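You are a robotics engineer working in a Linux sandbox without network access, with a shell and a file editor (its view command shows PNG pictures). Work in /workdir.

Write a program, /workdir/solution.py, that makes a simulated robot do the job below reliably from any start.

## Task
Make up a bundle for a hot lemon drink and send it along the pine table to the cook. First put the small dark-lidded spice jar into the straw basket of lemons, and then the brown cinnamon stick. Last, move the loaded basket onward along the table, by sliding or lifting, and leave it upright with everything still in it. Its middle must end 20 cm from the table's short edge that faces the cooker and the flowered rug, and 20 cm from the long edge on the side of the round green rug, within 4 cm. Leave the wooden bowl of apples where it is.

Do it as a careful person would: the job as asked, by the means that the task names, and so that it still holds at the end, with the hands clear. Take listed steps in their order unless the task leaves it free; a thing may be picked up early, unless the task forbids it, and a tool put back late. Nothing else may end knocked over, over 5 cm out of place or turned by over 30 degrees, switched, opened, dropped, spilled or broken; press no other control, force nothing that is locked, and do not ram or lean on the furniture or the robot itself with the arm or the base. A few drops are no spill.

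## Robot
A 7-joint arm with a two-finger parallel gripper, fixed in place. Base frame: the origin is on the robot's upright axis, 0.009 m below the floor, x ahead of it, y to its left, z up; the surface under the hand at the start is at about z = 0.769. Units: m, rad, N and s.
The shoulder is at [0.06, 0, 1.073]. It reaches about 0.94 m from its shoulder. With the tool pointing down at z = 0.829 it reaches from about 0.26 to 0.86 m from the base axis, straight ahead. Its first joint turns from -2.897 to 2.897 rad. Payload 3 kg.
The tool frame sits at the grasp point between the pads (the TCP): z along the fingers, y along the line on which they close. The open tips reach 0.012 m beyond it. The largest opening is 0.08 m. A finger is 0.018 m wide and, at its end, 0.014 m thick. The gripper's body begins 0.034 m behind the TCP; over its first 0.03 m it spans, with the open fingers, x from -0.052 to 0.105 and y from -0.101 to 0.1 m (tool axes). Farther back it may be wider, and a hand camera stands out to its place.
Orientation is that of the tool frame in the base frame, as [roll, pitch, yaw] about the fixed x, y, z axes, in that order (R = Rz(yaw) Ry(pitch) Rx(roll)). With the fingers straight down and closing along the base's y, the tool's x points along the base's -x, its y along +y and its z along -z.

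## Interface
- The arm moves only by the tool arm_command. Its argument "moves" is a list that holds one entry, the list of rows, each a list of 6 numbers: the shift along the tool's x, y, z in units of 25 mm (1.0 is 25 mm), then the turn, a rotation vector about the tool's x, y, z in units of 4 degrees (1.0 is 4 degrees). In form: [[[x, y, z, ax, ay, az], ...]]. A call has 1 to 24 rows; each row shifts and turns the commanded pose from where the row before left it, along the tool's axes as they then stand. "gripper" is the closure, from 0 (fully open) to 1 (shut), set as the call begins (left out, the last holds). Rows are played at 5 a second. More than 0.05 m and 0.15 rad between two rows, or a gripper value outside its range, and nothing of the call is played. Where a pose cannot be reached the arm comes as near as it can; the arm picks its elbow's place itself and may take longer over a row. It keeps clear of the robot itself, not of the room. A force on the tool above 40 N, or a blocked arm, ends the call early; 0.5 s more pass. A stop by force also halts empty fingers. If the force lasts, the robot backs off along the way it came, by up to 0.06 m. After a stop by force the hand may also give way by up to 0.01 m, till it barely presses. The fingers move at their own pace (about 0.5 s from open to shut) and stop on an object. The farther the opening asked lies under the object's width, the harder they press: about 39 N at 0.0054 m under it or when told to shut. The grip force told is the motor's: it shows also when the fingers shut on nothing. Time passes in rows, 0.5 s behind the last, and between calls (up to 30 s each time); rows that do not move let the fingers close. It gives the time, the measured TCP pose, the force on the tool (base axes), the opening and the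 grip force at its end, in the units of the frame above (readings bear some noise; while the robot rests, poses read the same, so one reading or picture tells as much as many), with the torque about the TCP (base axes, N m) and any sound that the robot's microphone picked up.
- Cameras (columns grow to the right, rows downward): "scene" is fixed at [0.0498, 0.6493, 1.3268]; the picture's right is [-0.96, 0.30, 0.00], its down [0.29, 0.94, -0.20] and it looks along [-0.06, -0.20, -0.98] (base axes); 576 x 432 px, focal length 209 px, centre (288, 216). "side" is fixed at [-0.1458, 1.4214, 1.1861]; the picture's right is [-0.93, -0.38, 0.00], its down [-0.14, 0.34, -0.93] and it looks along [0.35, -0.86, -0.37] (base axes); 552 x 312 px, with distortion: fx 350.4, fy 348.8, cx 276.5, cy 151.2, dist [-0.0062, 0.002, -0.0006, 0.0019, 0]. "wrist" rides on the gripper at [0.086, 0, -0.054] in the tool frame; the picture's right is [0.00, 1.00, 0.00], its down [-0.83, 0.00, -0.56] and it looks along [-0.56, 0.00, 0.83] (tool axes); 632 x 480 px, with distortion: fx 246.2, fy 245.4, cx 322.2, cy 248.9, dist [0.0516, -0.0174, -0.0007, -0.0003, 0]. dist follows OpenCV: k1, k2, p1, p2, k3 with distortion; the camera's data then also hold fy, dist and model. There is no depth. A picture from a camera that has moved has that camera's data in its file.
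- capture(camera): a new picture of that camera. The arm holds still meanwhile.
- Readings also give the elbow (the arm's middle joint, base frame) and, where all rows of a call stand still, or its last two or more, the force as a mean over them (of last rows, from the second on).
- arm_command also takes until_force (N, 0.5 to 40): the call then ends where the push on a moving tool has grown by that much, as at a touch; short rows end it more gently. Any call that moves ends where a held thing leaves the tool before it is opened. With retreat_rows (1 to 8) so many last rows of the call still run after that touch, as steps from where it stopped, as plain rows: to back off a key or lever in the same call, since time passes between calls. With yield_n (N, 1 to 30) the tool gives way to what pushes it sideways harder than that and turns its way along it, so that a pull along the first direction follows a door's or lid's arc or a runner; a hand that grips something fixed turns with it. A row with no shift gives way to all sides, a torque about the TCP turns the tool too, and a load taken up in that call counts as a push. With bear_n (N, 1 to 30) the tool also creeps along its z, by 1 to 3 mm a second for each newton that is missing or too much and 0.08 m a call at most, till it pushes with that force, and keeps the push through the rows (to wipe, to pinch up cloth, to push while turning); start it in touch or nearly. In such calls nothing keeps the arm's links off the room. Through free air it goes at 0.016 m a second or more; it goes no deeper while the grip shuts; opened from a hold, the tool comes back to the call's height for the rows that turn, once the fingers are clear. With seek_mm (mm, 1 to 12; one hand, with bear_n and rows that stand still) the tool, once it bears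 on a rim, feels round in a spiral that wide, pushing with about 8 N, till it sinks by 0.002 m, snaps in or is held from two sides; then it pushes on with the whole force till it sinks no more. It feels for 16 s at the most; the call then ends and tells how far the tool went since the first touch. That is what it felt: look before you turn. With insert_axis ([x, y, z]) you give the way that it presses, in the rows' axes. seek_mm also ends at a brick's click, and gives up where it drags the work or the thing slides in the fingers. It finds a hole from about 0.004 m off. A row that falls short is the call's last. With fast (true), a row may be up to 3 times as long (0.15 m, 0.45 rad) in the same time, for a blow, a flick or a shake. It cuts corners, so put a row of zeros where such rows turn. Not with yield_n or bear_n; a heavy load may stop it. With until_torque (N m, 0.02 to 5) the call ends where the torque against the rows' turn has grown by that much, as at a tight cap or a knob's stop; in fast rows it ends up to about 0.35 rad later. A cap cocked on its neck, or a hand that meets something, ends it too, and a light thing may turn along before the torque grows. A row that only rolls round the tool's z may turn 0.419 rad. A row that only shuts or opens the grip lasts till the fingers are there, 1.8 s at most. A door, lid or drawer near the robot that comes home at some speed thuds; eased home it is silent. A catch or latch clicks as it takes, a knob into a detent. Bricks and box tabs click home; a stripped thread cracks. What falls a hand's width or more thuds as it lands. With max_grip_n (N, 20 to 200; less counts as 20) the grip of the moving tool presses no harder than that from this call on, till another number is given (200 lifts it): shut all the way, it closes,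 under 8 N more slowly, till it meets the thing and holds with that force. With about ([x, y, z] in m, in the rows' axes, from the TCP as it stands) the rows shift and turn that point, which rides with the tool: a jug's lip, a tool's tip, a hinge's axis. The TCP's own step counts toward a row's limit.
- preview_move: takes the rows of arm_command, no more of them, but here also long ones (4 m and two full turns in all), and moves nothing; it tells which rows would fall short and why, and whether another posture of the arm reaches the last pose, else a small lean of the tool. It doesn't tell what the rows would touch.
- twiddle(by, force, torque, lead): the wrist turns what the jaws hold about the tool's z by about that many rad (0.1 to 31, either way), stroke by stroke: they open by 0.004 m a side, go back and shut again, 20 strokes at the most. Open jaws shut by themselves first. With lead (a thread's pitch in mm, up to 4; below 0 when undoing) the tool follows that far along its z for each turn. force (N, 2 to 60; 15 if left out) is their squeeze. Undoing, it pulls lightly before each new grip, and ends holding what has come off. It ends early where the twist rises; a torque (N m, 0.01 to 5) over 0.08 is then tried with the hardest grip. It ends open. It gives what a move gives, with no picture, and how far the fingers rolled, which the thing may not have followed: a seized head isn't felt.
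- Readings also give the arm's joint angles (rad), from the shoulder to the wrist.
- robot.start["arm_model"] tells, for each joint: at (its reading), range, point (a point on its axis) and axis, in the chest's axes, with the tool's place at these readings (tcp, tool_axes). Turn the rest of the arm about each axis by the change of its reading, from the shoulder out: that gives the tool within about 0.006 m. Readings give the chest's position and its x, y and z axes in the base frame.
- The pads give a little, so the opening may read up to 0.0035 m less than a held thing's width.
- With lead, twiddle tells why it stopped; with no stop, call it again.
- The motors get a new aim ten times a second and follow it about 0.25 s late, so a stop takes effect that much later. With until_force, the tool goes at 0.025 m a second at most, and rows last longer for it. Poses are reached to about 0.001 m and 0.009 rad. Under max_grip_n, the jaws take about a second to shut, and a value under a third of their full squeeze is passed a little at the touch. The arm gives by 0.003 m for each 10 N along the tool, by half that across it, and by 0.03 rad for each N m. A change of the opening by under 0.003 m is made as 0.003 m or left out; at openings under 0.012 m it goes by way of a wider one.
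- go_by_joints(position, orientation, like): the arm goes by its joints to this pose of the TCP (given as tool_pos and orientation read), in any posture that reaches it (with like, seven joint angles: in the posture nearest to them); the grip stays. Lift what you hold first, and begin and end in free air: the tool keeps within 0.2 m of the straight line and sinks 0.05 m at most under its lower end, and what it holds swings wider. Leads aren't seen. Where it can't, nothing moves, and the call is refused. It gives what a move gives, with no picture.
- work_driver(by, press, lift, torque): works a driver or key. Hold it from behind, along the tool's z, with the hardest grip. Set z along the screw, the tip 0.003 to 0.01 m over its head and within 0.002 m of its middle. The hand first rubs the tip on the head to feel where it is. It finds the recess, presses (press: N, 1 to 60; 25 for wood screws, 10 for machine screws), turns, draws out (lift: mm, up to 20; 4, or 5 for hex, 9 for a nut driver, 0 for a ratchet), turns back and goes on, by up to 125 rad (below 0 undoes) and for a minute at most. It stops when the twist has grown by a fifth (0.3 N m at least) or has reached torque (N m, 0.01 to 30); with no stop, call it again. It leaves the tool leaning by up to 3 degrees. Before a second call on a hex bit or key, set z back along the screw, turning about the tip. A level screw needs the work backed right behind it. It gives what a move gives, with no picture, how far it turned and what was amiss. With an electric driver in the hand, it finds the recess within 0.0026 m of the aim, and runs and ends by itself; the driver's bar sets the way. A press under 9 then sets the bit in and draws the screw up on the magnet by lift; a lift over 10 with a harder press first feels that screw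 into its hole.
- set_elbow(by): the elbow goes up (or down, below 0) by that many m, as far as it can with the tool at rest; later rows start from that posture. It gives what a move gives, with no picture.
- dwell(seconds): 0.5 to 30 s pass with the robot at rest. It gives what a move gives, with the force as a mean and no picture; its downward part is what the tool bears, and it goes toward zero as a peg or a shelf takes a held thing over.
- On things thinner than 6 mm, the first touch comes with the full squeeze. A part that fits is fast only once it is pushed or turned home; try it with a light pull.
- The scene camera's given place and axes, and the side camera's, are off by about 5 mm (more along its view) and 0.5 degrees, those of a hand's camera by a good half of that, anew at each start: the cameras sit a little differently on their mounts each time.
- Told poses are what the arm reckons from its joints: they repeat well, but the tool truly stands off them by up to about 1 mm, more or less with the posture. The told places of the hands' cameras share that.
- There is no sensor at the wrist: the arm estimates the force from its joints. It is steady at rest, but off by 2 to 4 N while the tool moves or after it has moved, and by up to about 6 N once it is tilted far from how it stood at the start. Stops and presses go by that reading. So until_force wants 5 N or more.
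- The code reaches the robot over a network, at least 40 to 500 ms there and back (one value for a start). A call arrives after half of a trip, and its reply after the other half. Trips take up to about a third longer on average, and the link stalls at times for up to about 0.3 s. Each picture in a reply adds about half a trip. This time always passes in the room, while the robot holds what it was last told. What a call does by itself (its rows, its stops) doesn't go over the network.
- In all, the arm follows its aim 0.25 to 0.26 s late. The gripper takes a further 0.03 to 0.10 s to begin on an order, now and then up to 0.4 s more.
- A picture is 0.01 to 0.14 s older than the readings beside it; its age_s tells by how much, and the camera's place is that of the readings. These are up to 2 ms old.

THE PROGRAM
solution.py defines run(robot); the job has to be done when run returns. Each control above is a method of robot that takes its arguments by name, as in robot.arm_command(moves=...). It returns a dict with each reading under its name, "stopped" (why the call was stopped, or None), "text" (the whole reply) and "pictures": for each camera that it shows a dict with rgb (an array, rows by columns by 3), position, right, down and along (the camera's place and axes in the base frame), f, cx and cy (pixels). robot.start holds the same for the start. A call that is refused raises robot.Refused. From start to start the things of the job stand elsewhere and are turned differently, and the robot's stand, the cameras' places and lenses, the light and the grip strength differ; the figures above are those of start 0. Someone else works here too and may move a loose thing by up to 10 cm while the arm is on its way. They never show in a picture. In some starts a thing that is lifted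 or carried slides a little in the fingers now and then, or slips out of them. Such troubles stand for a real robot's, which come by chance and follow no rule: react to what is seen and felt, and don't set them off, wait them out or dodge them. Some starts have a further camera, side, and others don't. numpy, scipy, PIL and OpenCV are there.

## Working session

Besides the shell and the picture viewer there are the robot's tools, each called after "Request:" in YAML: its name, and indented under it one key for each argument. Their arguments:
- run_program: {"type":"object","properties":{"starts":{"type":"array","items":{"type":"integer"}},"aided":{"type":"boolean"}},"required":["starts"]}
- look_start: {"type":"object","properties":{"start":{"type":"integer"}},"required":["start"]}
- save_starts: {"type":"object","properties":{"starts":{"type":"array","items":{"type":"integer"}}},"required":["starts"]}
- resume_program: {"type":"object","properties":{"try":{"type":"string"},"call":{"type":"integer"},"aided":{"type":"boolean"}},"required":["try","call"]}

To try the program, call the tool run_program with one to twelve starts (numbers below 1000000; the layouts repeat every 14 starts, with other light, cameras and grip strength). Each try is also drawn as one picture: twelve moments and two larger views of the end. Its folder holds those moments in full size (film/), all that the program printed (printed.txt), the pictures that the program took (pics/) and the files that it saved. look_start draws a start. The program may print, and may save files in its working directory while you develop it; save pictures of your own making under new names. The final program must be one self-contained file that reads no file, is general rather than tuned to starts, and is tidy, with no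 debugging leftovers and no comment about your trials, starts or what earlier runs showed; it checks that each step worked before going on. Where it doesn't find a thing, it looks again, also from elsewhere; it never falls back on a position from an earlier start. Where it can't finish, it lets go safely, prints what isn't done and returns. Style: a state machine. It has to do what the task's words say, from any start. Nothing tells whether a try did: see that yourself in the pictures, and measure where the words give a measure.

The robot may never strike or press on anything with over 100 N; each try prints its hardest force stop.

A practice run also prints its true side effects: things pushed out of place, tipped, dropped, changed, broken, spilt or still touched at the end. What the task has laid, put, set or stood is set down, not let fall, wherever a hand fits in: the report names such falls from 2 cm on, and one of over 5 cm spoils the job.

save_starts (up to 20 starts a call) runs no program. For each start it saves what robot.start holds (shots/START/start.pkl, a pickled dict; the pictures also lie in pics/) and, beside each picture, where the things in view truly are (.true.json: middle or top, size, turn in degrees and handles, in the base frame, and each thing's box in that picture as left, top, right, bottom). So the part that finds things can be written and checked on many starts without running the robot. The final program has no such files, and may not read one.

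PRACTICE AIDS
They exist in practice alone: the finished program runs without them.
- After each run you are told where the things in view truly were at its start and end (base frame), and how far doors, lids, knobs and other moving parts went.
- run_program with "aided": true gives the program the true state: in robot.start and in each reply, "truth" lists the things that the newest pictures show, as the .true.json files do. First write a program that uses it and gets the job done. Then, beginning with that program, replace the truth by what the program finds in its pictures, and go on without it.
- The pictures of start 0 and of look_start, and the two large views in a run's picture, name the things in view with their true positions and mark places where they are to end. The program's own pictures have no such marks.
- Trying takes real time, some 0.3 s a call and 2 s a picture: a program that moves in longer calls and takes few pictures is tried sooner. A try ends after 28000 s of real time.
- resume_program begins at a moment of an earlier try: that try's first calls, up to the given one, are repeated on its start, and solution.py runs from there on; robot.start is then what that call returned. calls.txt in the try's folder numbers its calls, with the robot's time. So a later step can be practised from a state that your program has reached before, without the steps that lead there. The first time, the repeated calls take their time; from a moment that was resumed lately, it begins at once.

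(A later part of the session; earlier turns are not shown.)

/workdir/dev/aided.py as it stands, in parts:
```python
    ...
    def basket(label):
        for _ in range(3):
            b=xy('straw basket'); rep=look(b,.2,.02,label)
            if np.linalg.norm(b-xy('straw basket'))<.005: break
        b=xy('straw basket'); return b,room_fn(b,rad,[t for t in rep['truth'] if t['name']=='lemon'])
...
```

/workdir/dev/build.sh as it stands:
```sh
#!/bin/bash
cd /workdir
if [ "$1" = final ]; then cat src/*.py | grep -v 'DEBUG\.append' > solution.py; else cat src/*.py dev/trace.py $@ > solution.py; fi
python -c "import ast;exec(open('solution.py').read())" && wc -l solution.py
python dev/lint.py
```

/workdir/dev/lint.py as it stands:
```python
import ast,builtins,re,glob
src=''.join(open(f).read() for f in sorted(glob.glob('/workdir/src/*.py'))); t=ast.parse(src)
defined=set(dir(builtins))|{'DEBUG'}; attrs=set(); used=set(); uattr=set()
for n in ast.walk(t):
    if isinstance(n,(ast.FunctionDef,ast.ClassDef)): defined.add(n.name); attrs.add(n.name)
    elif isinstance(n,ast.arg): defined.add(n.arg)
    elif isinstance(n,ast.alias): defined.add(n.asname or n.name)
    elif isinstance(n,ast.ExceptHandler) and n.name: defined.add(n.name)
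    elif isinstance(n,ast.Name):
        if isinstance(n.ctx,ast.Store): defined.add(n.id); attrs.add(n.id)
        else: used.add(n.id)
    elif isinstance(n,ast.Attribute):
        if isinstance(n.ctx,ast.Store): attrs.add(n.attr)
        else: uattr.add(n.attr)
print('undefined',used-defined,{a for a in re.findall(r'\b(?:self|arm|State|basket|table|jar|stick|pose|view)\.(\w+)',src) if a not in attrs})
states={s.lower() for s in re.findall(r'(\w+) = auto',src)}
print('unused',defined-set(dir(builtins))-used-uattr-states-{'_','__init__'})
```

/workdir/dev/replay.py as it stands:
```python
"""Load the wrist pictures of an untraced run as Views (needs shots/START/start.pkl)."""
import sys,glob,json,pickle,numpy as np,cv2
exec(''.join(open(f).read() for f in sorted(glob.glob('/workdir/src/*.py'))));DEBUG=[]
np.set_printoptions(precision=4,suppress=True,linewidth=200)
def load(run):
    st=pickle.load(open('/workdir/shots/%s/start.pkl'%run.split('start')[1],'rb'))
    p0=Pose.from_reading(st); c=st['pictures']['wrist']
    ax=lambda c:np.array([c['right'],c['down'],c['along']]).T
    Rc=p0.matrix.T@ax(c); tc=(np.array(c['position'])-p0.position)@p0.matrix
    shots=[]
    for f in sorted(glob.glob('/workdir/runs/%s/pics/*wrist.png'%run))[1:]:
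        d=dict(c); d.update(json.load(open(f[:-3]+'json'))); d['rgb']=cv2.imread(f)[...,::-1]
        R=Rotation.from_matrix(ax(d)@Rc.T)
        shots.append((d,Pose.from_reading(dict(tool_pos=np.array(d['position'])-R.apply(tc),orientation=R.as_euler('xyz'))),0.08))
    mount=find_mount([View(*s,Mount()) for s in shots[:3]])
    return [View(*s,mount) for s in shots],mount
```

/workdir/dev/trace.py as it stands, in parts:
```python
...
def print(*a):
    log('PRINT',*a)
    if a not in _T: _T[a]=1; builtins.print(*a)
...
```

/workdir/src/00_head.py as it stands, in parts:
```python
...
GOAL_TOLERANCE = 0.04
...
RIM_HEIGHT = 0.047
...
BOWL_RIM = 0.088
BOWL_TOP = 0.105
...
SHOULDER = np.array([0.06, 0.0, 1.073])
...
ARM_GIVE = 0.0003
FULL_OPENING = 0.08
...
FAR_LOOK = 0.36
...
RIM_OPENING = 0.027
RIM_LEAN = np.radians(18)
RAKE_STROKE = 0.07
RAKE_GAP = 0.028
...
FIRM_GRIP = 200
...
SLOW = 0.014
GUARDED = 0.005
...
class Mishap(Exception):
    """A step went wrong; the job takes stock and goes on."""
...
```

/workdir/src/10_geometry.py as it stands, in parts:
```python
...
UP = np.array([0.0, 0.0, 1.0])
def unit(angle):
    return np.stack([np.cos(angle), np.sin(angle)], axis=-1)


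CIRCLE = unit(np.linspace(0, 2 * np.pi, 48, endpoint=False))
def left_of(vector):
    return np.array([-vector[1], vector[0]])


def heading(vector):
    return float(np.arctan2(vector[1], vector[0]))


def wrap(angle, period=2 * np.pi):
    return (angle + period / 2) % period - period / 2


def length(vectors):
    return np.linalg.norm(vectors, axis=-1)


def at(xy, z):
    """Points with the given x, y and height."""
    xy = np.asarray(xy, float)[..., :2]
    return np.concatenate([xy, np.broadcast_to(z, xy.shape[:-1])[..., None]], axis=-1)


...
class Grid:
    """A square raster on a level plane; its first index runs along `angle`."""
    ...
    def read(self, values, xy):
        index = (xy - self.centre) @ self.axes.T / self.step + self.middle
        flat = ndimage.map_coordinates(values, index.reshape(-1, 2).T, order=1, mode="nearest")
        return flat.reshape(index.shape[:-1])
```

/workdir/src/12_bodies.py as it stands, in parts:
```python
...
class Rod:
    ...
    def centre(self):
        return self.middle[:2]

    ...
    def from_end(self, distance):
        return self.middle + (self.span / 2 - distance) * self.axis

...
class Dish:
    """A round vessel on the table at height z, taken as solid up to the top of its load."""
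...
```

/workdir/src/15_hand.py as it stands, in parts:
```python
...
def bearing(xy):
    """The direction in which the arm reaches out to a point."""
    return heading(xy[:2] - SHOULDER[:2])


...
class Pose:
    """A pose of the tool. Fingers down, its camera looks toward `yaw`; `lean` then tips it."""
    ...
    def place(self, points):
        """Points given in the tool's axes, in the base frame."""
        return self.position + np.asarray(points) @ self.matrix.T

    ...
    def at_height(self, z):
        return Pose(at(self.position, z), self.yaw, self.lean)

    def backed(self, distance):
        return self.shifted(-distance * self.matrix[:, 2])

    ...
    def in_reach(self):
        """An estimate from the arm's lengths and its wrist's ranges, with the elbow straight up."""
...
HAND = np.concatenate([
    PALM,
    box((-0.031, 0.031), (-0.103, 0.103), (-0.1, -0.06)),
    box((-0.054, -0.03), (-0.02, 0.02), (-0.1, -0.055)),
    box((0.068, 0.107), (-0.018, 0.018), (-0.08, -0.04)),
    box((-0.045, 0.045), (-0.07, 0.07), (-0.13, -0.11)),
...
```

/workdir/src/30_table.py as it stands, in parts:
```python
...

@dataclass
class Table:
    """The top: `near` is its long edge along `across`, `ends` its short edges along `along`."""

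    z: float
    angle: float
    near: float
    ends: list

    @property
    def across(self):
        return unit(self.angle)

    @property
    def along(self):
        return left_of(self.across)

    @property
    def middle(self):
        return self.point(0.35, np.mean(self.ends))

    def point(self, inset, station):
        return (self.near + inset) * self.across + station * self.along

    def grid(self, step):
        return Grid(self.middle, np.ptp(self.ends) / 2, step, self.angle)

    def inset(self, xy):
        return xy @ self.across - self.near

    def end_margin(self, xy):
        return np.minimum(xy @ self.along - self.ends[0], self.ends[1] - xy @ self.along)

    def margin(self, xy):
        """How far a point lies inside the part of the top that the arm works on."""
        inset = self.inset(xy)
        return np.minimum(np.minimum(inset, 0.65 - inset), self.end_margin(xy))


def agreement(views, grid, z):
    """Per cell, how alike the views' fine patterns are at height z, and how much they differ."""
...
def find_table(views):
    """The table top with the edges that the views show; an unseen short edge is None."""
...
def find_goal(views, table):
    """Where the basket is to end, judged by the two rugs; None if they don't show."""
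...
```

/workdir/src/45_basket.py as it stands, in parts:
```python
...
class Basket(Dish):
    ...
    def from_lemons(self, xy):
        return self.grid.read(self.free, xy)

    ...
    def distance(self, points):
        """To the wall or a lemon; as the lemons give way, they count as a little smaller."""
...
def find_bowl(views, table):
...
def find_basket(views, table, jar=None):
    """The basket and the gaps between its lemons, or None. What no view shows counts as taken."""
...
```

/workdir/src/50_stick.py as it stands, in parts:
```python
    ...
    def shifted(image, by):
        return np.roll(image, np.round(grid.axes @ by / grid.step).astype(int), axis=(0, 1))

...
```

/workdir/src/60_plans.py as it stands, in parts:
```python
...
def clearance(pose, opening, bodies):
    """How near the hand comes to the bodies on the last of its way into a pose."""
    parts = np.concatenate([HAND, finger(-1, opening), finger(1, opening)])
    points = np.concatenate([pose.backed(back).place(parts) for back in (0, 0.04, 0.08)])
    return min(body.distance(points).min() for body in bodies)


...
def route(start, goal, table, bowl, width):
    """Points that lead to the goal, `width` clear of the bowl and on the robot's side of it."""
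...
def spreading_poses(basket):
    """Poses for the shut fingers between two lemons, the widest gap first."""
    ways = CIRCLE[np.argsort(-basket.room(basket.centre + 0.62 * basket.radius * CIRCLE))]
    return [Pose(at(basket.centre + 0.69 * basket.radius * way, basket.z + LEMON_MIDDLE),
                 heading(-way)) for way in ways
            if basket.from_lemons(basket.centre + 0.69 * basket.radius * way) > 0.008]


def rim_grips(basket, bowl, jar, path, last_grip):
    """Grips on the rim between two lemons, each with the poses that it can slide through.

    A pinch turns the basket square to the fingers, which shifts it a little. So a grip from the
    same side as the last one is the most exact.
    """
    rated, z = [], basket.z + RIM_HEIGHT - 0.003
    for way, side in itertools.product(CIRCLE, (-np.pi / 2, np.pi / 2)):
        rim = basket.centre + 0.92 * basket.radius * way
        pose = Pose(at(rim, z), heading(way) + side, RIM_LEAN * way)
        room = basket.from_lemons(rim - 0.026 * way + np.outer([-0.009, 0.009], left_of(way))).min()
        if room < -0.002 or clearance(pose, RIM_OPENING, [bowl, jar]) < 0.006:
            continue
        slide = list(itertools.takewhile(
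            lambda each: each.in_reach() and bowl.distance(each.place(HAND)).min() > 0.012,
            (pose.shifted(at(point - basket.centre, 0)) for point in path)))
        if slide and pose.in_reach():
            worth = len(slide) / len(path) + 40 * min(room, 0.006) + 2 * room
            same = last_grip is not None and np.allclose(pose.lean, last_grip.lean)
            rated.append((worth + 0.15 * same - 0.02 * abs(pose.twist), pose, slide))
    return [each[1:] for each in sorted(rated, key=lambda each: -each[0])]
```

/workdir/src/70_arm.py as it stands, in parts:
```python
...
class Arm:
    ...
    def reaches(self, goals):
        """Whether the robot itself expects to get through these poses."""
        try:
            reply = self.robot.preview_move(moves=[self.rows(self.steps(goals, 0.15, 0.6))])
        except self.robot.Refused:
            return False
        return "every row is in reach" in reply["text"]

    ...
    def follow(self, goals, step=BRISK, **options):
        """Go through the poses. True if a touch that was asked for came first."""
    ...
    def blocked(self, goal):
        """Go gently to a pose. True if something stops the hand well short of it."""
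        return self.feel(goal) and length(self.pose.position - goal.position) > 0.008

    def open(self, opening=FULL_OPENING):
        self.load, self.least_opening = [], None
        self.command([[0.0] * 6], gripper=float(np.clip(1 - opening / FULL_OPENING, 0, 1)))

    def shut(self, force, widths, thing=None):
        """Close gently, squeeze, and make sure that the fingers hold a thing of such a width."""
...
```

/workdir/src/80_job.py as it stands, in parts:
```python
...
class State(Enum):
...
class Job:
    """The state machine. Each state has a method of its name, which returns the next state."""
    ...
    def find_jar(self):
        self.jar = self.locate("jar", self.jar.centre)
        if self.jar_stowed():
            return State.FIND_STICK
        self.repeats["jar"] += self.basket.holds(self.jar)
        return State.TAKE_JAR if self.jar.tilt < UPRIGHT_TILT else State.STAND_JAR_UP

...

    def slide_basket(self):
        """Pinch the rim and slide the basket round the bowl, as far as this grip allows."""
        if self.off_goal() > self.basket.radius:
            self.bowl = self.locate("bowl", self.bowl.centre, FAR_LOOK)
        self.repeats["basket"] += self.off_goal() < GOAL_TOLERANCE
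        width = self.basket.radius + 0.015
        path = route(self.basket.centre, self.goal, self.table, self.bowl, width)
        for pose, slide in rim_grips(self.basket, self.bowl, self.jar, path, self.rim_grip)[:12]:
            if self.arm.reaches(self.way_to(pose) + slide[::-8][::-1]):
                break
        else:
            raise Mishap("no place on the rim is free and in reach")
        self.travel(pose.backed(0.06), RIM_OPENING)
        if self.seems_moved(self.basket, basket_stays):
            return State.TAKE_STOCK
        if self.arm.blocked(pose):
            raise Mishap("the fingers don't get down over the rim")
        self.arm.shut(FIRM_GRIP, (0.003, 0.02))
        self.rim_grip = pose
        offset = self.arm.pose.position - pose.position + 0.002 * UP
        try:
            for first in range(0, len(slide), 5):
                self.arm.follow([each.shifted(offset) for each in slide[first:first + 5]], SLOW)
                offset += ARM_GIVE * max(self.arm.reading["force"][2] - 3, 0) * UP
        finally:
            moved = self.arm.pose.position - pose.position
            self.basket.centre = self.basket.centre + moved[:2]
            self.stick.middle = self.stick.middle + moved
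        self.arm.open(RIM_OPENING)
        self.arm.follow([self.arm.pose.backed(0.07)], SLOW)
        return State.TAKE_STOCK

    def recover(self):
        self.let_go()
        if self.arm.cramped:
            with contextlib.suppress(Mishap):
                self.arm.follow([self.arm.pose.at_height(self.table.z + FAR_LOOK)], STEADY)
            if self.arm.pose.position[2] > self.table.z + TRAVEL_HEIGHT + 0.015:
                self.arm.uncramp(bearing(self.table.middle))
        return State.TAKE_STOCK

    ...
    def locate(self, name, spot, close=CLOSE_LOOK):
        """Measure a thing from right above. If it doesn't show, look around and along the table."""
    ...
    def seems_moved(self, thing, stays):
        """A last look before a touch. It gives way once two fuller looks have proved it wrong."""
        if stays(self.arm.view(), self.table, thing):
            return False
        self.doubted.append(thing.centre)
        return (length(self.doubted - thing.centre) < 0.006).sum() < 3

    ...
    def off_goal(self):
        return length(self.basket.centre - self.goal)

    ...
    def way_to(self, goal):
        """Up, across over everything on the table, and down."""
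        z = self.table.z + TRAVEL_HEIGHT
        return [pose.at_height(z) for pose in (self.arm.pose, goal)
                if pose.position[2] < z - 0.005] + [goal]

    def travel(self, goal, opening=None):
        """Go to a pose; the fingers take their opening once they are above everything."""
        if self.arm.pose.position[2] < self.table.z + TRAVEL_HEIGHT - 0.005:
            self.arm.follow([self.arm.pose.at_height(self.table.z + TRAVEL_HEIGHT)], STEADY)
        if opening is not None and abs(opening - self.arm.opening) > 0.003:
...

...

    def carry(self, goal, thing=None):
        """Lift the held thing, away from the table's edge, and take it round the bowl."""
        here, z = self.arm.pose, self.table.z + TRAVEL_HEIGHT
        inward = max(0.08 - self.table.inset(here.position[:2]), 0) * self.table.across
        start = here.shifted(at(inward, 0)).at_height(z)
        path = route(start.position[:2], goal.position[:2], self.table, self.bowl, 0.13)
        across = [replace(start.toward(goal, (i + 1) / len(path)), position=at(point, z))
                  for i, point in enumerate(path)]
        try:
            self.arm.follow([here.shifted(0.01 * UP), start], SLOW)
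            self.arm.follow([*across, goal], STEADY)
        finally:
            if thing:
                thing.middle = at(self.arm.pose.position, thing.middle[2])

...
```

View /tmp/a.png

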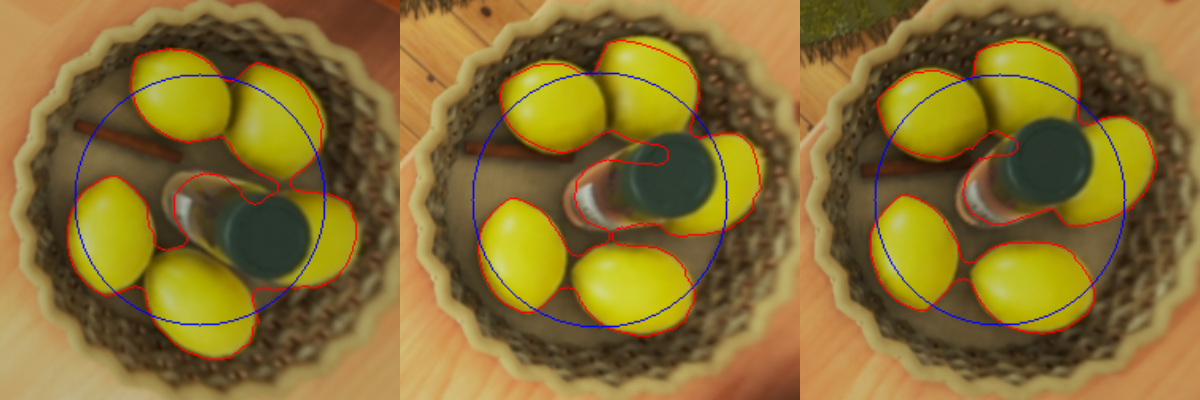

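```bash
cd /workdir && cat > dev/r2.py <<'E'
exec(open('/workdir/dev/replay.py').read())
V,m=load('036_start70003')
T=find_table(V[:9]); goal=find_goal(V[:9],T); bowl=find_bowl(V[:9],T); T.z=0.754
for i in (43,48,53,63,72):
    a,b=V[i],V[i+1]; jar=find_jar([a,b],T); B=find_basket([a,b],T,jar)
    path=route(B.centre,goal,T,bowl,B.radius+0.015)
    print(i,'jar-basket',jar.centre-B.centre,'top %.3f'%(jar.from_end(0)[2]-T.z),'r',round(B.radius,4),len(path))
    out=[]
    for w in CIRCLE:
        rim=B.centre+0.92*B.radius*w
        room=B.from_lemons(rim-0.026*w+np.outer([-0.009,0.009],left_of(w))).min()
        if room>0.0:
            P=[Pose(at(rim,T.z+RIM_HEIGHT-0.003),heading(w)+np.pi/2,np.radians(l)*w) for l in (18,24,30)]
            out.append('%d: room %d jar %s bowl %s'%(np.degrees(heading(w)),1000*room,'/'.join('%d'%(1000*clearance(p,RIM_OPENING,[jar])) for p in P),'%d'%(1000*clearance(P[0],RIM_OPENING,[bowl]))))
    print('   ','; '.join(out[::1 if i==43 else 2]))
E
python dev/r2.py
```

```text
43 jar-basket [0.005  0.0051] top 0.092 r 0.1152 32
    37: room 2 jar 13/23/32 bowl 127; 105: room 0 jar 15/25/34 bowl 4; -135: room 8 jar 18/29/39 bowl 36; -127: room 17 jar 18/29/39 bowl 54; -120: room 22 jar 18/28/39 bowl 72; -112: room 16 jar 18/28/39 bowl 92; -105: room 9 jar 18/28/39 bowl 111; -97: room 3 jar 17/28/39 bowl 130; -30: room 2 jar 16/26/35 bowl 159
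48 jar-basket [-0.0044  0.0062] top 0.093 r 0.114 27
    52: room 2 jar 14/24/34 bowl 54; -127: room 2 jar 16/25/36 bowl 100; -112: room 21 jar 16/26/37 bowl 122; -97: room 10 jar 16/27/37 bowl 129; -22: room 4 jar 16/27/38 bowl 130; -7: room 2 jar 16/27/37 bowl 123
53 jar-basket [-0.0034  0.0056] top 0.094 r 0.1164 12
    59: room 9 jar 14/24/34 bowl -23; -120: room 6 jar 15/26/37 bowl 159; -105: room 23 jar 16/27/37 bowl 152; -90: room 9 jar 16/27/38 bowl 144; -22: room 1 jar 16/27/38 bowl 53; -7: room 3 jar 16/26/37 bowl 19
63 jar-basket [-0.0067 -0.0035] top 0.094 r 0.1152 7
    0: room 4 jar 16/27/38 bowl -17; 74: room 13 jar 16/26/37 bowl 22; -105: room 3 jar 13/23/32 bowl 171; -90: room 14 jar 14/23/33 bowl 162; -75: room 0 jar 14/24/34 bowl 146; -7: room 9 jar 16/27/38 bowl -9
72 jar-basket [-0.0063 -0.0012] top 0.094 r 0.1152 6
    59: room 7 jar 16/26/37 bowl 23; 74: room 5 jar 15/26/36 bowl 51; -105: room 10 jar 14/24/34 bowl 183; -90: room 4 jar 15/24/34 bowl 174; -15: room 10 jar 16/27/37 bowl 1
```

```bash
cd /workdir && cp -r src /tmp/src_v2 && python - <<'E'
t=open('src/60_plans.py').read()
i=t.index('def rim_grips('); print(repr(t[-160:]))
tail=t[t.rindex(']')+1:]
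t=t[:i]+'''@dataclass
class Slide:
    """A way to move the basket: where the hand meets the rim, and the poses that follow."""

    worth: float
    pose: Pose
    poses: list
    pinched: bool


def sweep(pose, shifts, bowl):
    """The shifted poses, as long as they are in reach and clear of the bowl."""
    return list(itertools.takewhile(
        lambda each: each.in_reach() and bowl.distance(each.place(HAND)).min() > 0.012,
        (pose.shifted(at(shift, 0)) for shift in shifts)))


def rim_pinches(basket, bowl, jar, path, last_grip):
    """Slides with a grip on the rim between two lemons.

    A pinch turns the basket square to the fingers, which shifts it a little. So a grip from the
    same side as the last one is the most exact.
    """
    for way, side in itertools.product(CIRCLE, (-np.pi / 2, np.pi / 2)):
        rim = basket.centre + 0.92 * basket.radius * way
        pose = Pose(at(rim, basket.z + RIM_HEIGHT - 0.003), heading(way) + side, RIM_LEAN * way)
        room = basket.from_lemons(rim - 0.026 * way + np.outer([-0.009, 0.009], left_of(way))).min()
        if room > -0.002 and pose.in_reach() and clearance(pose, RIM_OPENING, [bowl, jar]) > 0.006:
            poses = sweep(pose, path - basket.centre, bowl)
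            worth = len(poses) / len(path) + 40 * min(room, 0.006) + 2 * room
            same = last_grip is not None and np.allclose(pose.lean, last_grip.lean)
            yield Slide(worth + 0.15 * same - 0.02 * abs(pose.twist), pose, poses, pinched=True)


def rim_pushes(basket, bowl, jar, path):
    """Slides with the open fingers behind the rim, as far as the path keeps to their way."""
    steps = np.diff([basket.centre, *path], axis=0)
    behind = np.sqrt(basket.radius**2 - (FULL_OPENING / 2) ** 2) + 0.007
    for way in CIRCLE:
        touching = Pose(at(basket.centre - behind * way, basket.z + PUSH_HEIGHT), heading(way))
        pose = touching.shifted(at(-0.018 * way, 0))
        count = np.cumprod(steps @ way > np.cos(PUSH_SLANT) * length(steps)).sum()
        if count and pose.in_reach() and clearance(pose, FULL_OPENING, [bowl, jar]) > 0.018:
            poses = sweep(touching, path[:count] - basket.centre, bowl)
            slant = abs(wrap(heading(steps[:len(poses)].sum(axis=0)) - heading(way)))
            yield Slide(0.85 * len(poses) / len(path) - 0.2 * slant, pose, poses, pinched=False)'''+tail
open('src/60_plans.py','w').write(t)
def sub(f,a,b):
    t=open(f).read(); assert t.count(a)==1,(f,a,t.count(a)); open(f,'w').write(t.replace(a,b))
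sub('src/00_head.py','RAKE_STROKE =','PUSH_HEIGHT = 0.038\nPUSH_SLANT = np.radians(22)\nRAKE_STROKE =')
t=open('src/80_job.py').read()
i=t.index('    def slide_basket(self):'); j=t.index('    def recover(self):')
t=t[:i]+'''    def slide_basket(self):
        """Pinch or push the rim and slide the basket round the bowl, as far as this hold allows."""
        if self.off_goal() > self.basket.radius:
            self.bowl = self.locate("bowl", self.bowl.centre, FAR_LOOK)
        self.repeats["basket"] += self.off_goal() < GOAL_TOLERANCE
        slide = self.plan_slide()
        opening = RIM_OPENING if slide.pinched else FULL_OPENING
        self.travel(slide.pose.backed(0.06 if slide.pinched else 0.12), opening)
        if self.seems_moved(self.basket, basket_stays):
            return State.TAKE_STOCK
        if self.arm.blocked(slide.pose):
            raise Mishap("the fingers don't get down at the rim")
        if slide.pinched:
            self.arm.shut(FIRM_GRIP, (0.003, 0.02))
        self.rim_grip = slide.pose
        offset = self.arm.pose.position - slide.pose.position + 0.002 * UP
        try:
            for first in range(0, len(slide.poses), 5):
                leg = [each.shifted(offset) for each in slide.poses[first:first + 5]]
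                self.arm.follow(leg, SLOW if slide.pinched else GUARDED)
                offset += ARM_GIVE * max(self.arm.reading["force"][2] - 3, 0) * UP
        finally:
            moved = self.arm.pose.position - slide.pose.position
            self.basket.centre = self.basket.centre + moved[:2]
            self.stick.middle = self.stick.middle + moved
        if slide.pinched:
            self.arm.open(opening)
        else:
            self.arm.follow([self.arm.pose.shifted(at(-0.015 * unit(slide.pose.yaw), 0))], SLOW)
        self.arm.follow([self.arm.pose.backed(0.07)], SLOW)
        return State.TAKE_STOCK

'''+t[j:]
open('src/80_job.py','w').write(t)
sub('src/80_job.py','''    def carry(self, goal''','''    def plan_slide(self):
        """The best way to take the basket toward the goal that the arm can get through."""
        width = self.basket.radius + 0.015
        path = np.array(route(self.basket.centre, self.goal, self.table, self.bowl, width))
        slides = [*rim_pinches(self.basket, self.bowl, self.jar, path, self.rim_grip),
                  *rim_pushes(self.basket, self.bowl, self.jar, path)]
        for slide in sorted(slides, key=lambda each: -each.worth):
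            if slide.poses and self.arm.reaches(self.way_to(slide.pose) + slide.poses[::-8][::-1]):
                return slide
        raise Mishap("no place on the rim is free and in reach")

    def carry(self, goal''')
E
cat > dev/mc.py <<'E'
exec(open('/workdir/dev/replay.py').read())
from multiprocessing import Pool
V,m=load('036_start70003'); T0=find_table(V[:9]); T0.z=0.754
jar0=find_jar(V[43:45],T0); B0=find_basket(V[43:45],T0,jar0); del V
LAY=[(0.25,0.489,45,0.554,0.556,0.341,0.719),(0.292,0.47,45,0.596,0.534,0.385,0.699),(0.278,0.489,49,0.576,0.577,0.352,0.725),(0.265,0.473,47,0.566,0.552,0.346,0.706),(0.268,0.425,44,0.573,0.487,0.363,0.653),(0.533,0.23,7,0.814,0.095,0.747,0.354),(0.467,0.167,-1,0.727,-0.003,0.695,0.263),(0.397,-0.276,-45,0.462,-0.58,0.626,-0.367),(0.455,0.144,3,0.724,-0.013,0.677,0.252),(0.302,0.432,38,0.612,0.462,0.419,0.649)]
def trial(a):
    seed,push,shove=a; r=np.random.default_rng(seed); L=LAY[seed%len(LAY)]
    u=unit(np.radians(L[2])); T=replace(T0,angle=np.radians(L[2])); goal=np.array(L[:2])+0.029*u+0.409*left_of(u)
    bowl=Dish(np.array(L[5:]),T.z,0.138,0.069,BOWL_RIM,BOWL_TOP); turn=r.uniform(0,7)
    while True:
        c=np.array(L[3:5])+shove*r.uniform(0,0.1)*unit(r.uniform(0,7))
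        if length(c-bowl.centre)>0.254 or not shove: break
    seq=''
    for n in range(11):
        if length(c-goal)<0.014: return seq
        g=Grid(c,B0.grid.middle*B0.grid.step,B0.grid.step,turn); B=replace(B0,centre=c,grid=g)
        jar=replace(jar0,middle=at(c+(jar0.centre-B0.centre)@g.axes,jar0.middle[2]))
        path=np.array(route(c,goal,T,bowl,B.radius+0.015))
        S=[s for s in [*rim_pinches(B,bowl,jar,path,None),*(rim_pushes(B,bowl,jar,path) if push else [])] if s.poses]
        if not S: return seq+'!%d@%.2f'%(seed%len(LAY),length(c-SHOULDER[:2]))
        s=max(S,key=lambda s:s.worth); seq+='gp'[not s.pinched]
        c=path[len(s.poses)-1]+r.normal(0,0.006,2); turn+=r.normal(0,0.12)
    return seq+'!many'
for push,shove in ((0,0),(1,0),(1,1)):
    with Pool() as p: R=p.map(trial,[(s,push,shove) for s in range(200)])
    print(push,shove,'dead ends',sum('!' in x for x in R),[x for x in R if '!' in x][:8],'lengths',sorted(Counter(len(x) for x in R if '!' not in x).items()),'with push',sum('p' in x for x in R))
E
dev/build.sh && OMP_NUM_THREADS=1 OPENBLAS_NUM_THREADS=1 timeout 560 python dev/mc.py
```

```text
'         rated.append((worth + 0.15 * same - 0.02 * abs(pose.twist), pose, slide))\n    return [each[1:] for each in sorted(rated, key=lambda each: -each[0])]\n\n\n'
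1856 solution.py
undefined set() set()
unused set()
0 0 dead ends 20 ['gg!3@0.66', 'ggg!4@0.62', 'ggg!0@0.63', 'g!2@0.68', '!4@0.71', 'ggg!8@0.65', 'ggg!9@0.64', 'gggg!1@0.65'] lengths [(1, 56), (2, 45), (3, 55), (4, 21), (5, 2), (6, 1)] with push 0
1 0 dead ends 8 ['g!2@0.68', '!4@0.71', 'g!0@0.71', 'g!5@0.71', '!7@0.71', 'g!7@0.68', 'g!7@0.66', 'g!5@0.71'] lengths [(1, 56), (2, 48), (3, 80), (4, 7), (6, 1)] with push 31
1 1 dead ends 6 ['g!2@0.70', 'g!0@0.71', 'g!5@0.71', 'g!6@0.70', 'g!7@0.69', 'g!5@0.72'] lengths [(1, 45), (2, 54), (3, 84), (4, 9), (5, 2)] with push 31
```

```bash
cd /workdir && python - <<'E'
def sub(f,a,b):
    t=open(f).read(); assert t.count(a)==1,(f,a,t.count(a)); open(f,'w').write(t.replace(a,b))
P='src/60_plans.py'; J='src/80_job.py'
sub(P,'''    poses: list
    pinched: bool
''','''    opening: float
    poses: list

    @property
    def pinched(self):
        return self.opening == RIM_OPENING
''')
sub(P,'pose, poses, pinched=True)','pose, RIM_OPENING, poses)')
sub(P,'''pose, poses, pinched=False)
''','''pose, FULL_OPENING, poses)


def rim_pulls(basket, bowl, jar, table):
    """Last resorts: the shut fingers, inside the rim, draw the basket nearer to the robot."""
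    for spreading in spreading_poses(basket):
        pose, way = spreading.at_height(basket.z + PUSH_HEIGHT), -unit(spreading.yaw)
        end = basket.centre + PULL_STROKE * way
        if (way @ unit(bearing(basket.centre)) < -0.5 and table.margin(end) > basket.radius
                and length(end - bowl.centre) > bowl.radius + basket.radius + 0.015
                and pose.in_reach() and clearance(pose, 0.0, [bowl, jar]) > 0.004):
            worth = basket.from_lemons(pose.position[:2]) - 1
            yield Slide(float(worth), pose, 0.0, sweep(pose, [PULL_STROKE * way], bowl))
''')
sub('src/00_head.py','RAKE_STROKE =','PULL_STROKE = 0.09\nRAKE_STROKE =')
sub(J,'''        opening = RIM_OPENING if slide.pinched else FULL_OPENING
        self.travel(slide.pose.backed(0.06 if slide.pinched else 0.12), opening)
''','''        self.travel(slide.pose.backed(0.06 if slide.pinched else 0.12), slide.opening)
''')
sub(J,'''            self.arm.open(opening)
        else:
            self.arm.follow([self.arm.pose.shifted(at(-0.015 * unit(slide.pose.yaw), 0))], SLOW)
''','''            self.arm.open(slide.opening)
        else:
            self.arm.follow([self.arm.pose.shifted(at(-0.008 * unit(heading(moved)), 0))], SLOW)
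''')
sub(J,'''self.jar, path)]
''','''self.jar, path),
                  *rim_pulls(self.basket, self.bowl, self.jar, self.table)]
''')
sub(J,'Pinch or push the rim and slide the basket round the bowl, as far as this hold allows.','Slide the basket by its rim round the bowl, as far as one hold allows.')
sub('dev/mc.py','*(rim_pushes(B,bowl,jar,path) if push else [])','*rim_pushes(B,bowl,jar,path),*rim_pulls(B,bowl,jar,T)')
sub('dev/mc.py',"'gp'[not s.pinched]","{0.0:'h',RIM_OPENING:'g',0.08:'p'}[s.opening]")
sub('dev/mc.py',"T=replace(T0,angle=np.radians(L[2])); goal=np.array(L[:2])+0.029*u+0.409*left_of(u)","goal=np.array(L[:2])+0.029*u+0.409*left_of(u); T=Table(T0.z,np.radians(L[2]),goal@u-0.2,[goal@left_of(u)-1,goal@left_of(u)+0.2])")
sub('dev/mc.py',"turn=r.uniform(0,7)\n","turn=r.uniform(0,7) if push else np.radians(L[2]-47)+r.normal(0,0.15)\n")
E
dev/build.sh && OMP_NUM_THREADS=1 OPENBLAS_NUM_THREADS=1 timeout 570 python dev/mc.py
```

```text
1873 solution.py
undefined set() set()
unused set()
0 0 dead ends 0 [] lengths [(1, 85), (2, 55), (3, 54), (4, 6)] with push 38
1 0 dead ends 8 ['g!2@0.68', '!4@0.71', 'g!0@0.71', 'g!5@0.71', '!7@0.71', 'g!7@0.68', 'g!7@0.66', 'g!5@0.71'] lengths [(1, 56), (2, 48), (3, 80), (4, 7), (6, 1)] with push 31
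1 1 dead ends 6 ['g!2@0.70', 'g!0@0.71', 'g!5@0.71', 'g!6@0.70', 'g!7@0.69', 'g!5@0.72'] lengths [(1, 45), (2, 54), (3, 84), (4, 9), (5, 2)] with push 31
```

```bash
cd /workdir && python - <<'E'
def sub(f,a,b):
    t=open(f).read(); assert t.count(a)==1,(f,a,t.count(a)); open(f,'w').write(t.replace(a,b))
sub('src/60_plans.py','''        pose, way = spreading.at_height(basket.z + PUSH_HEIGHT), -unit(spreading.yaw)
''','''        way = -unit(spreading.yaw)
        pose = spreading.shifted(at(0.005 * way, 0.009))
''')
sub('dev/mc.py',"sum('p' in x for x in R))","sum('p' in x for x in R),'with pull',[x for x in R if 'h' in x])")
sub('dev/mc.py',"((0,0),(1,0),(1,1))","((0,1),(1,0),(1,1))")
E
dev/build.sh && OMP_NUM_THREADS=1 OPENBLAS_NUM_THREADS=1 timeout 570 python dev/mc.py
```

```text
1874 solution.py
undefined set() set()
unused set()
0 1 dead ends 0 [] lengths [(1, 71), (2, 68), (3, 56), (4, 5)] with push 35 with pull []
1 0 dead ends 1 ['!7@0.71'] lengths [(1, 56), (2, 48), (3, 80), (4, 11), (5, 2), (6, 2)] with push 32 with pull ['ghgg', 'hhgg', 'ghhhgg', 'ghhgg', 'ghgg', 'ghgg', 'ghpgp']
1 1 dead ends 2 ['g!6@0.70', 'gh!7@0.67'] lengths [(1, 45), (2, 54), (3, 84), (4, 10), (5, 4), (6, 1)] with push 31 with pull ['ghggg', 'ghhhgg', 'ghhgg', 'gh!7@0.67', 'ghgg']
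```

```bash
cd /workdir && cat > dev/stage_push.py <<'E'
_pin=rim_pinches
def rim_pinches(*a):
    return [replace(s,worth=s.worth-5) for s in _pin(*a)]
_ps=Job.plan_slide
def _p(self):
    s=_ps(self); print({0.0:'pull',RIM_OPENING:'pinch',0.08:'push'}[s.opening],str(self.basket.centre.round(3)),'by',str((s.poses[-1].position-s.pose.position)[:2].round(3))); return s
Job.plan_slide=_p
E
dev/build.sh dev/stage_push.py
```

```text
1881 solution.py
undefined set() set()
unused set()
```

Request:
run_program:
  starts: [70003,70004,70005,70008]
  aided: true

```text
start 70003: the program ran to its end; ended at 307 s after 200 calls; force stops 0; side effects: none; picture: runs/038_start70003/film.png
truly, at the start (base frame, m): cloves jar middle [0.58, 0.233, 0.799], turned 18.0 degrees; straw basket middle [0.566, 0.552, 0.781], turned 47.0 degrees; cinnamon quill middle [0.135, 0.406, 0.762], turned 147.0 degrees; pine table top [0.265, 0.473, 0.756], turned 47.0 degrees; lemon middle [0.511, 0.519, 0.786], turned -94.0 degrees; red apple middle [0.383, 0.672, 0.825], turned -43.0 degrees; red apple middle [0.296, 0.699, 0.823], turned -173.0 degrees; lemon middle [0.518, 0.592, 0.787], turned -166.0 degrees; lemon middle [0.581, 0.491, 0.787], turned -22.0 degrees; teak fruit bowl middle [0.346, 0.706, 0.8], turned 47.0 degrees; red apple middle [0.365, 0.752, 0.823], turned 67.0 degrees; lemon middle [0.59, 0.61, 0.786], turned 122.0 degrees; lemon middle [0.629, 0.546, 0.788], turned 50.0 degrees
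truly, at the end (base frame, m): cloves jar middle [-0.014, 0.765, 0.803], turned 33.0 degrees; straw basket middle [-0.022, 0.762, 0.781], turned 48.0 degrees; cinnamon quill middle [-0.055, 0.718, 0.766], turned -17.0 degrees; pine table top [0.265, 0.473, 0.756], turned 47.0 degrees; lemon middle [-0.086, 0.744, 0.786], turned -124.0 degrees; lemon middle [-0.07, 0.802, 0.787], turned -165.0 degrees; lemon middle [0.002, 0.704, 0.787], turned -10.0 degrees; lemon middle [0.002, 0.82, 0.786], turned 123.0 degrees; lemon middle [0.042, 0.757, 0.788], turned 51.0 degrees; red apple middle [0.296, 0.699, 0.823], turned -173.0 degrees; teak fruit bowl middle [0.346, 0.706, 0.8], turned 47.0 degrees
pull [0.564 0.55 ] by [-0.045 -0.078]
push [0.526 0.477] by [-0.213 -0.047]
push [0.331 0.431] by [-0.209  0.107]
push [0.139 0.526] by [-0.171  0.253]
The jar and the stick are in the basket, which stands 0.7 cm from the cook's place.

start 70004: the program ran to its end; ended at 208 s after 140 calls; force stops 0; side effects: none; picture: runs/038_start70004/film.png
truly, at the start (base frame, m): cloves jar middle [0.205, 0.317, 0.798], turned 121.0 degrees; straw basket middle [0.573, 0.487, 0.782], turned 44.0 degrees; cinnamon quill middle [0.241, 0.371, 0.762], turned -114.0 degrees; pine table top [0.268, 0.425, 0.756], turned 44.0 degrees; lemon middle [0.513, 0.455, 0.787], turned -97.0 degrees; lemon middle [0.585, 0.42, 0.788], turned -25.0 degrees; lemon middle [0.524, 0.533, 0.789], turned -169.0 degrees; red apple middle [0.397, 0.617, 0.824], turned -46.0 degrees; lemon middle [0.641, 0.477, 0.79], turned 47.0 degrees; red apple middle [0.312, 0.649, 0.822], turned -176.0 degrees; lemon middle [0.602, 0.547, 0.788], turned 119.0 degrees; teak fruit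 bowl middle [0.363, 0.653, 0.8], turned 44.0 degrees
truly, at the end (base frame, m): cloves jar middle [0.004, 0.746, 0.803], turned 101.0 degrees; straw basket middle [0.006, 0.733, 0.782], turned 45.0 degrees; cinnamon quill middle [0.033, 0.685, 0.767], turned -133.0 degrees; pine table top [0.268, 0.425, 0.756], turned 44.0 degrees; lemon middle [-0.055, 0.701, 0.787], turned -96.0 degrees; lemon middle [-0.004, 0.663, 0.788], turned -59.0 degrees; lemon middle [-0.045, 0.779, 0.789], turned -168.0 degrees; lemon middle [0.07, 0.733, 0.79], turned 59.0 degrees; lemon middle [0.033, 0.795, 0.788], turned 120.0 degrees; red apple middle [0.312, 0.649, 0.822], turned -176.0 degrees; teak fruit bowl middle [0.363, 0.653, 0.8], turned 44.0 degrees; red apple middle [0.384, 0.698, 0.822], turned 64.0 degrees
pinch [0.576 0.485] by [-0.569  0.249]
The jar and the stick are in the basket, which stands 0.2 cm from the cook's place.

start 70005: the program ran to its end; ended at 386 s after 220 calls; force stops 0; side effects: none; picture: runs/038_start70005/film.png
truly, at the start (base frame, m): cloves jar middle [0.616, -0.104, 0.795], turned -22.0 degrees; straw basket middle [0.814, 0.095, 0.779], turned 7.0 degrees; cinnamon quill middle [0.555, 0.291, 0.759], turned 100.0 degrees; pine table top [0.533, 0.23, 0.752], turned 7.0 degrees
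truly, at the end (base frame, m): cloves jar middle [0.509, 0.636, 0.8], turned -1.0 degrees; straw basket middle [0.508, 0.63, 0.779], turned 11.0 degrees; cinnamon quill middle [0.51, 0.572, 0.764], turned -156.0 degrees; pine table top [0.533, 0.23, 0.752], turned 7.0 degrees; lemon middle [0.44, 0.635, 0.784], turned -130.0 degrees; lemon middle [0.492, 0.695, 0.786], turned 158.0 degrees; lemon middle [0.471, 0.57, 0.785], turned -80.0 degrees; lemon middle [0.565, 0.665, 0.785], turned 86.0 degrees; lemon middle [0.562, 0.589, 0.787], turned 21.0 degrees; red apple middle [0.704, 0.382, 0.819], turned 147.0 degrees; teak fruit bowl middle [0.747, 0.354, 0.796], turned 7.0 degrees; red apple middle [0.791, 0.377, 0.819], turned 27.0 degrees
pull [0.814 0.093] by [-0.083 -0.034]
push [0.738 0.06 ] by [-0.037  0.027]
push [0.716 0.073] by [-0.205  0.111]
push [0.532 0.169] by [-0.077  0.195]
push [0.465 0.342] by [0.045 0.311]
The jar and the stick are in the basket, which stands 0.6 cm from the cook's place.

start 70008: the program ran to its end; ended at 328 s after 201 calls; force stops 0; side effects: none; picture: runs/038_start70008/film.png
truly, at the start (base frame, m): cloves jar middle [0.351, -0.285, 0.802], turned -174.0 degrees; straw basket middle [0.462, -0.58, 0.784], turned -45.0 degrees; cinnamon quill middle [0.206, -0.243, 0.766], turned -36.0 degrees; pine table top [0.397, -0.276, 0.76], turned -45.0 degrees; red apple middle [0.591, -0.402, 0.828], turned -135.0 degrees; red apple middle [0.622, -0.317, 0.826], turned 95.0 degrees; lemon middle [0.432, -0.524, 0.789], turned 174.0 degrees; lemon middle [0.505, -0.534, 0.79], turned 102.0 degrees; teak fruit bowl middle [0.626, -0.367, 0.804], turned -45.0 degrees; lemon middle [0.401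, -0.592, 0.79], turned -114.0 degrees; red apple middle [0.671, -0.388, 0.826], turned -25.0 degrees; lemon middle [0.519, -0.606, 0.79], turned 30.0 degrees; lemon middle [0.454, -0.643, 0.792], turned -42.0 degrees
truly, at the end (base frame, m): cloves jar middle [0.701, -0.018, 0.807], turned 178.0 degrees; straw basket middle [0.699, -0.009, 0.784], turned -45.0 degrees; cinnamon quill middle [0.669, 0.028, 0.77], turned -106.0 degrees; pine table top [0.397, -0.276, 0.76], turned -45.0 degrees; lemon middle [0.692, 0.059, 0.789], turned 137.0 degrees; lemon middle [0.745, 0.036, 0.79], turned 104.0 degrees; lemon middle [0.637, -0.029, 0.79], turned -105.0 degrees; lemon middle [0.756, -0.035, 0.79], turned 30.0 degrees; lemon middle [0.691, -0.072, 0.792], turned -42.0 degrees; red apple middle [0.622, -0.317, 0.826], turned 95.0 degrees; teak fruit bowl middle [0.626, -0.367, 0.804], turned -45.0 degrees; red apple middle [0.671, -0.388, 0.826], turned -25.0 degrees
pull [ 0.461 -0.582] by [-0.071  0.055]
push [ 0.389 -0.537] by [-0.033  0.239]
push [ 0.354 -0.317] by [0.134 0.192]
push [ 0.476 -0.14 ] by [0.24 0.14]
The jar and the stick are in the basket, which stands 0.3 cm from the cook's place.
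```

```bash
cd /workdir && dev/build.sh final && cp solution.py dev/final_v3.py && md5sum solution.py; grep -n -i "debug\|truth\|open(\"\|open('\|pickle\|json" solution.py; awk 'length>100' solution.py | wc -l; grep -n -B4 -A2 "^# -* the arm" solution.py
```

```text
1817 solution.py
undefined set() set()
unused set()
203bb922fc676c85989ba1ce9bbe0413  solution.py
0
1236-            worth = basket.from_lemons(pose.position[:2]) - 1
1237-            yield Slide(float(worth), pose, 0.0, sweep(pose, [PULL_STROKE * way], bowl))
1238-
1239-
1240:# ------------------------------------------------------------------ the arm
1241-
1242-
```

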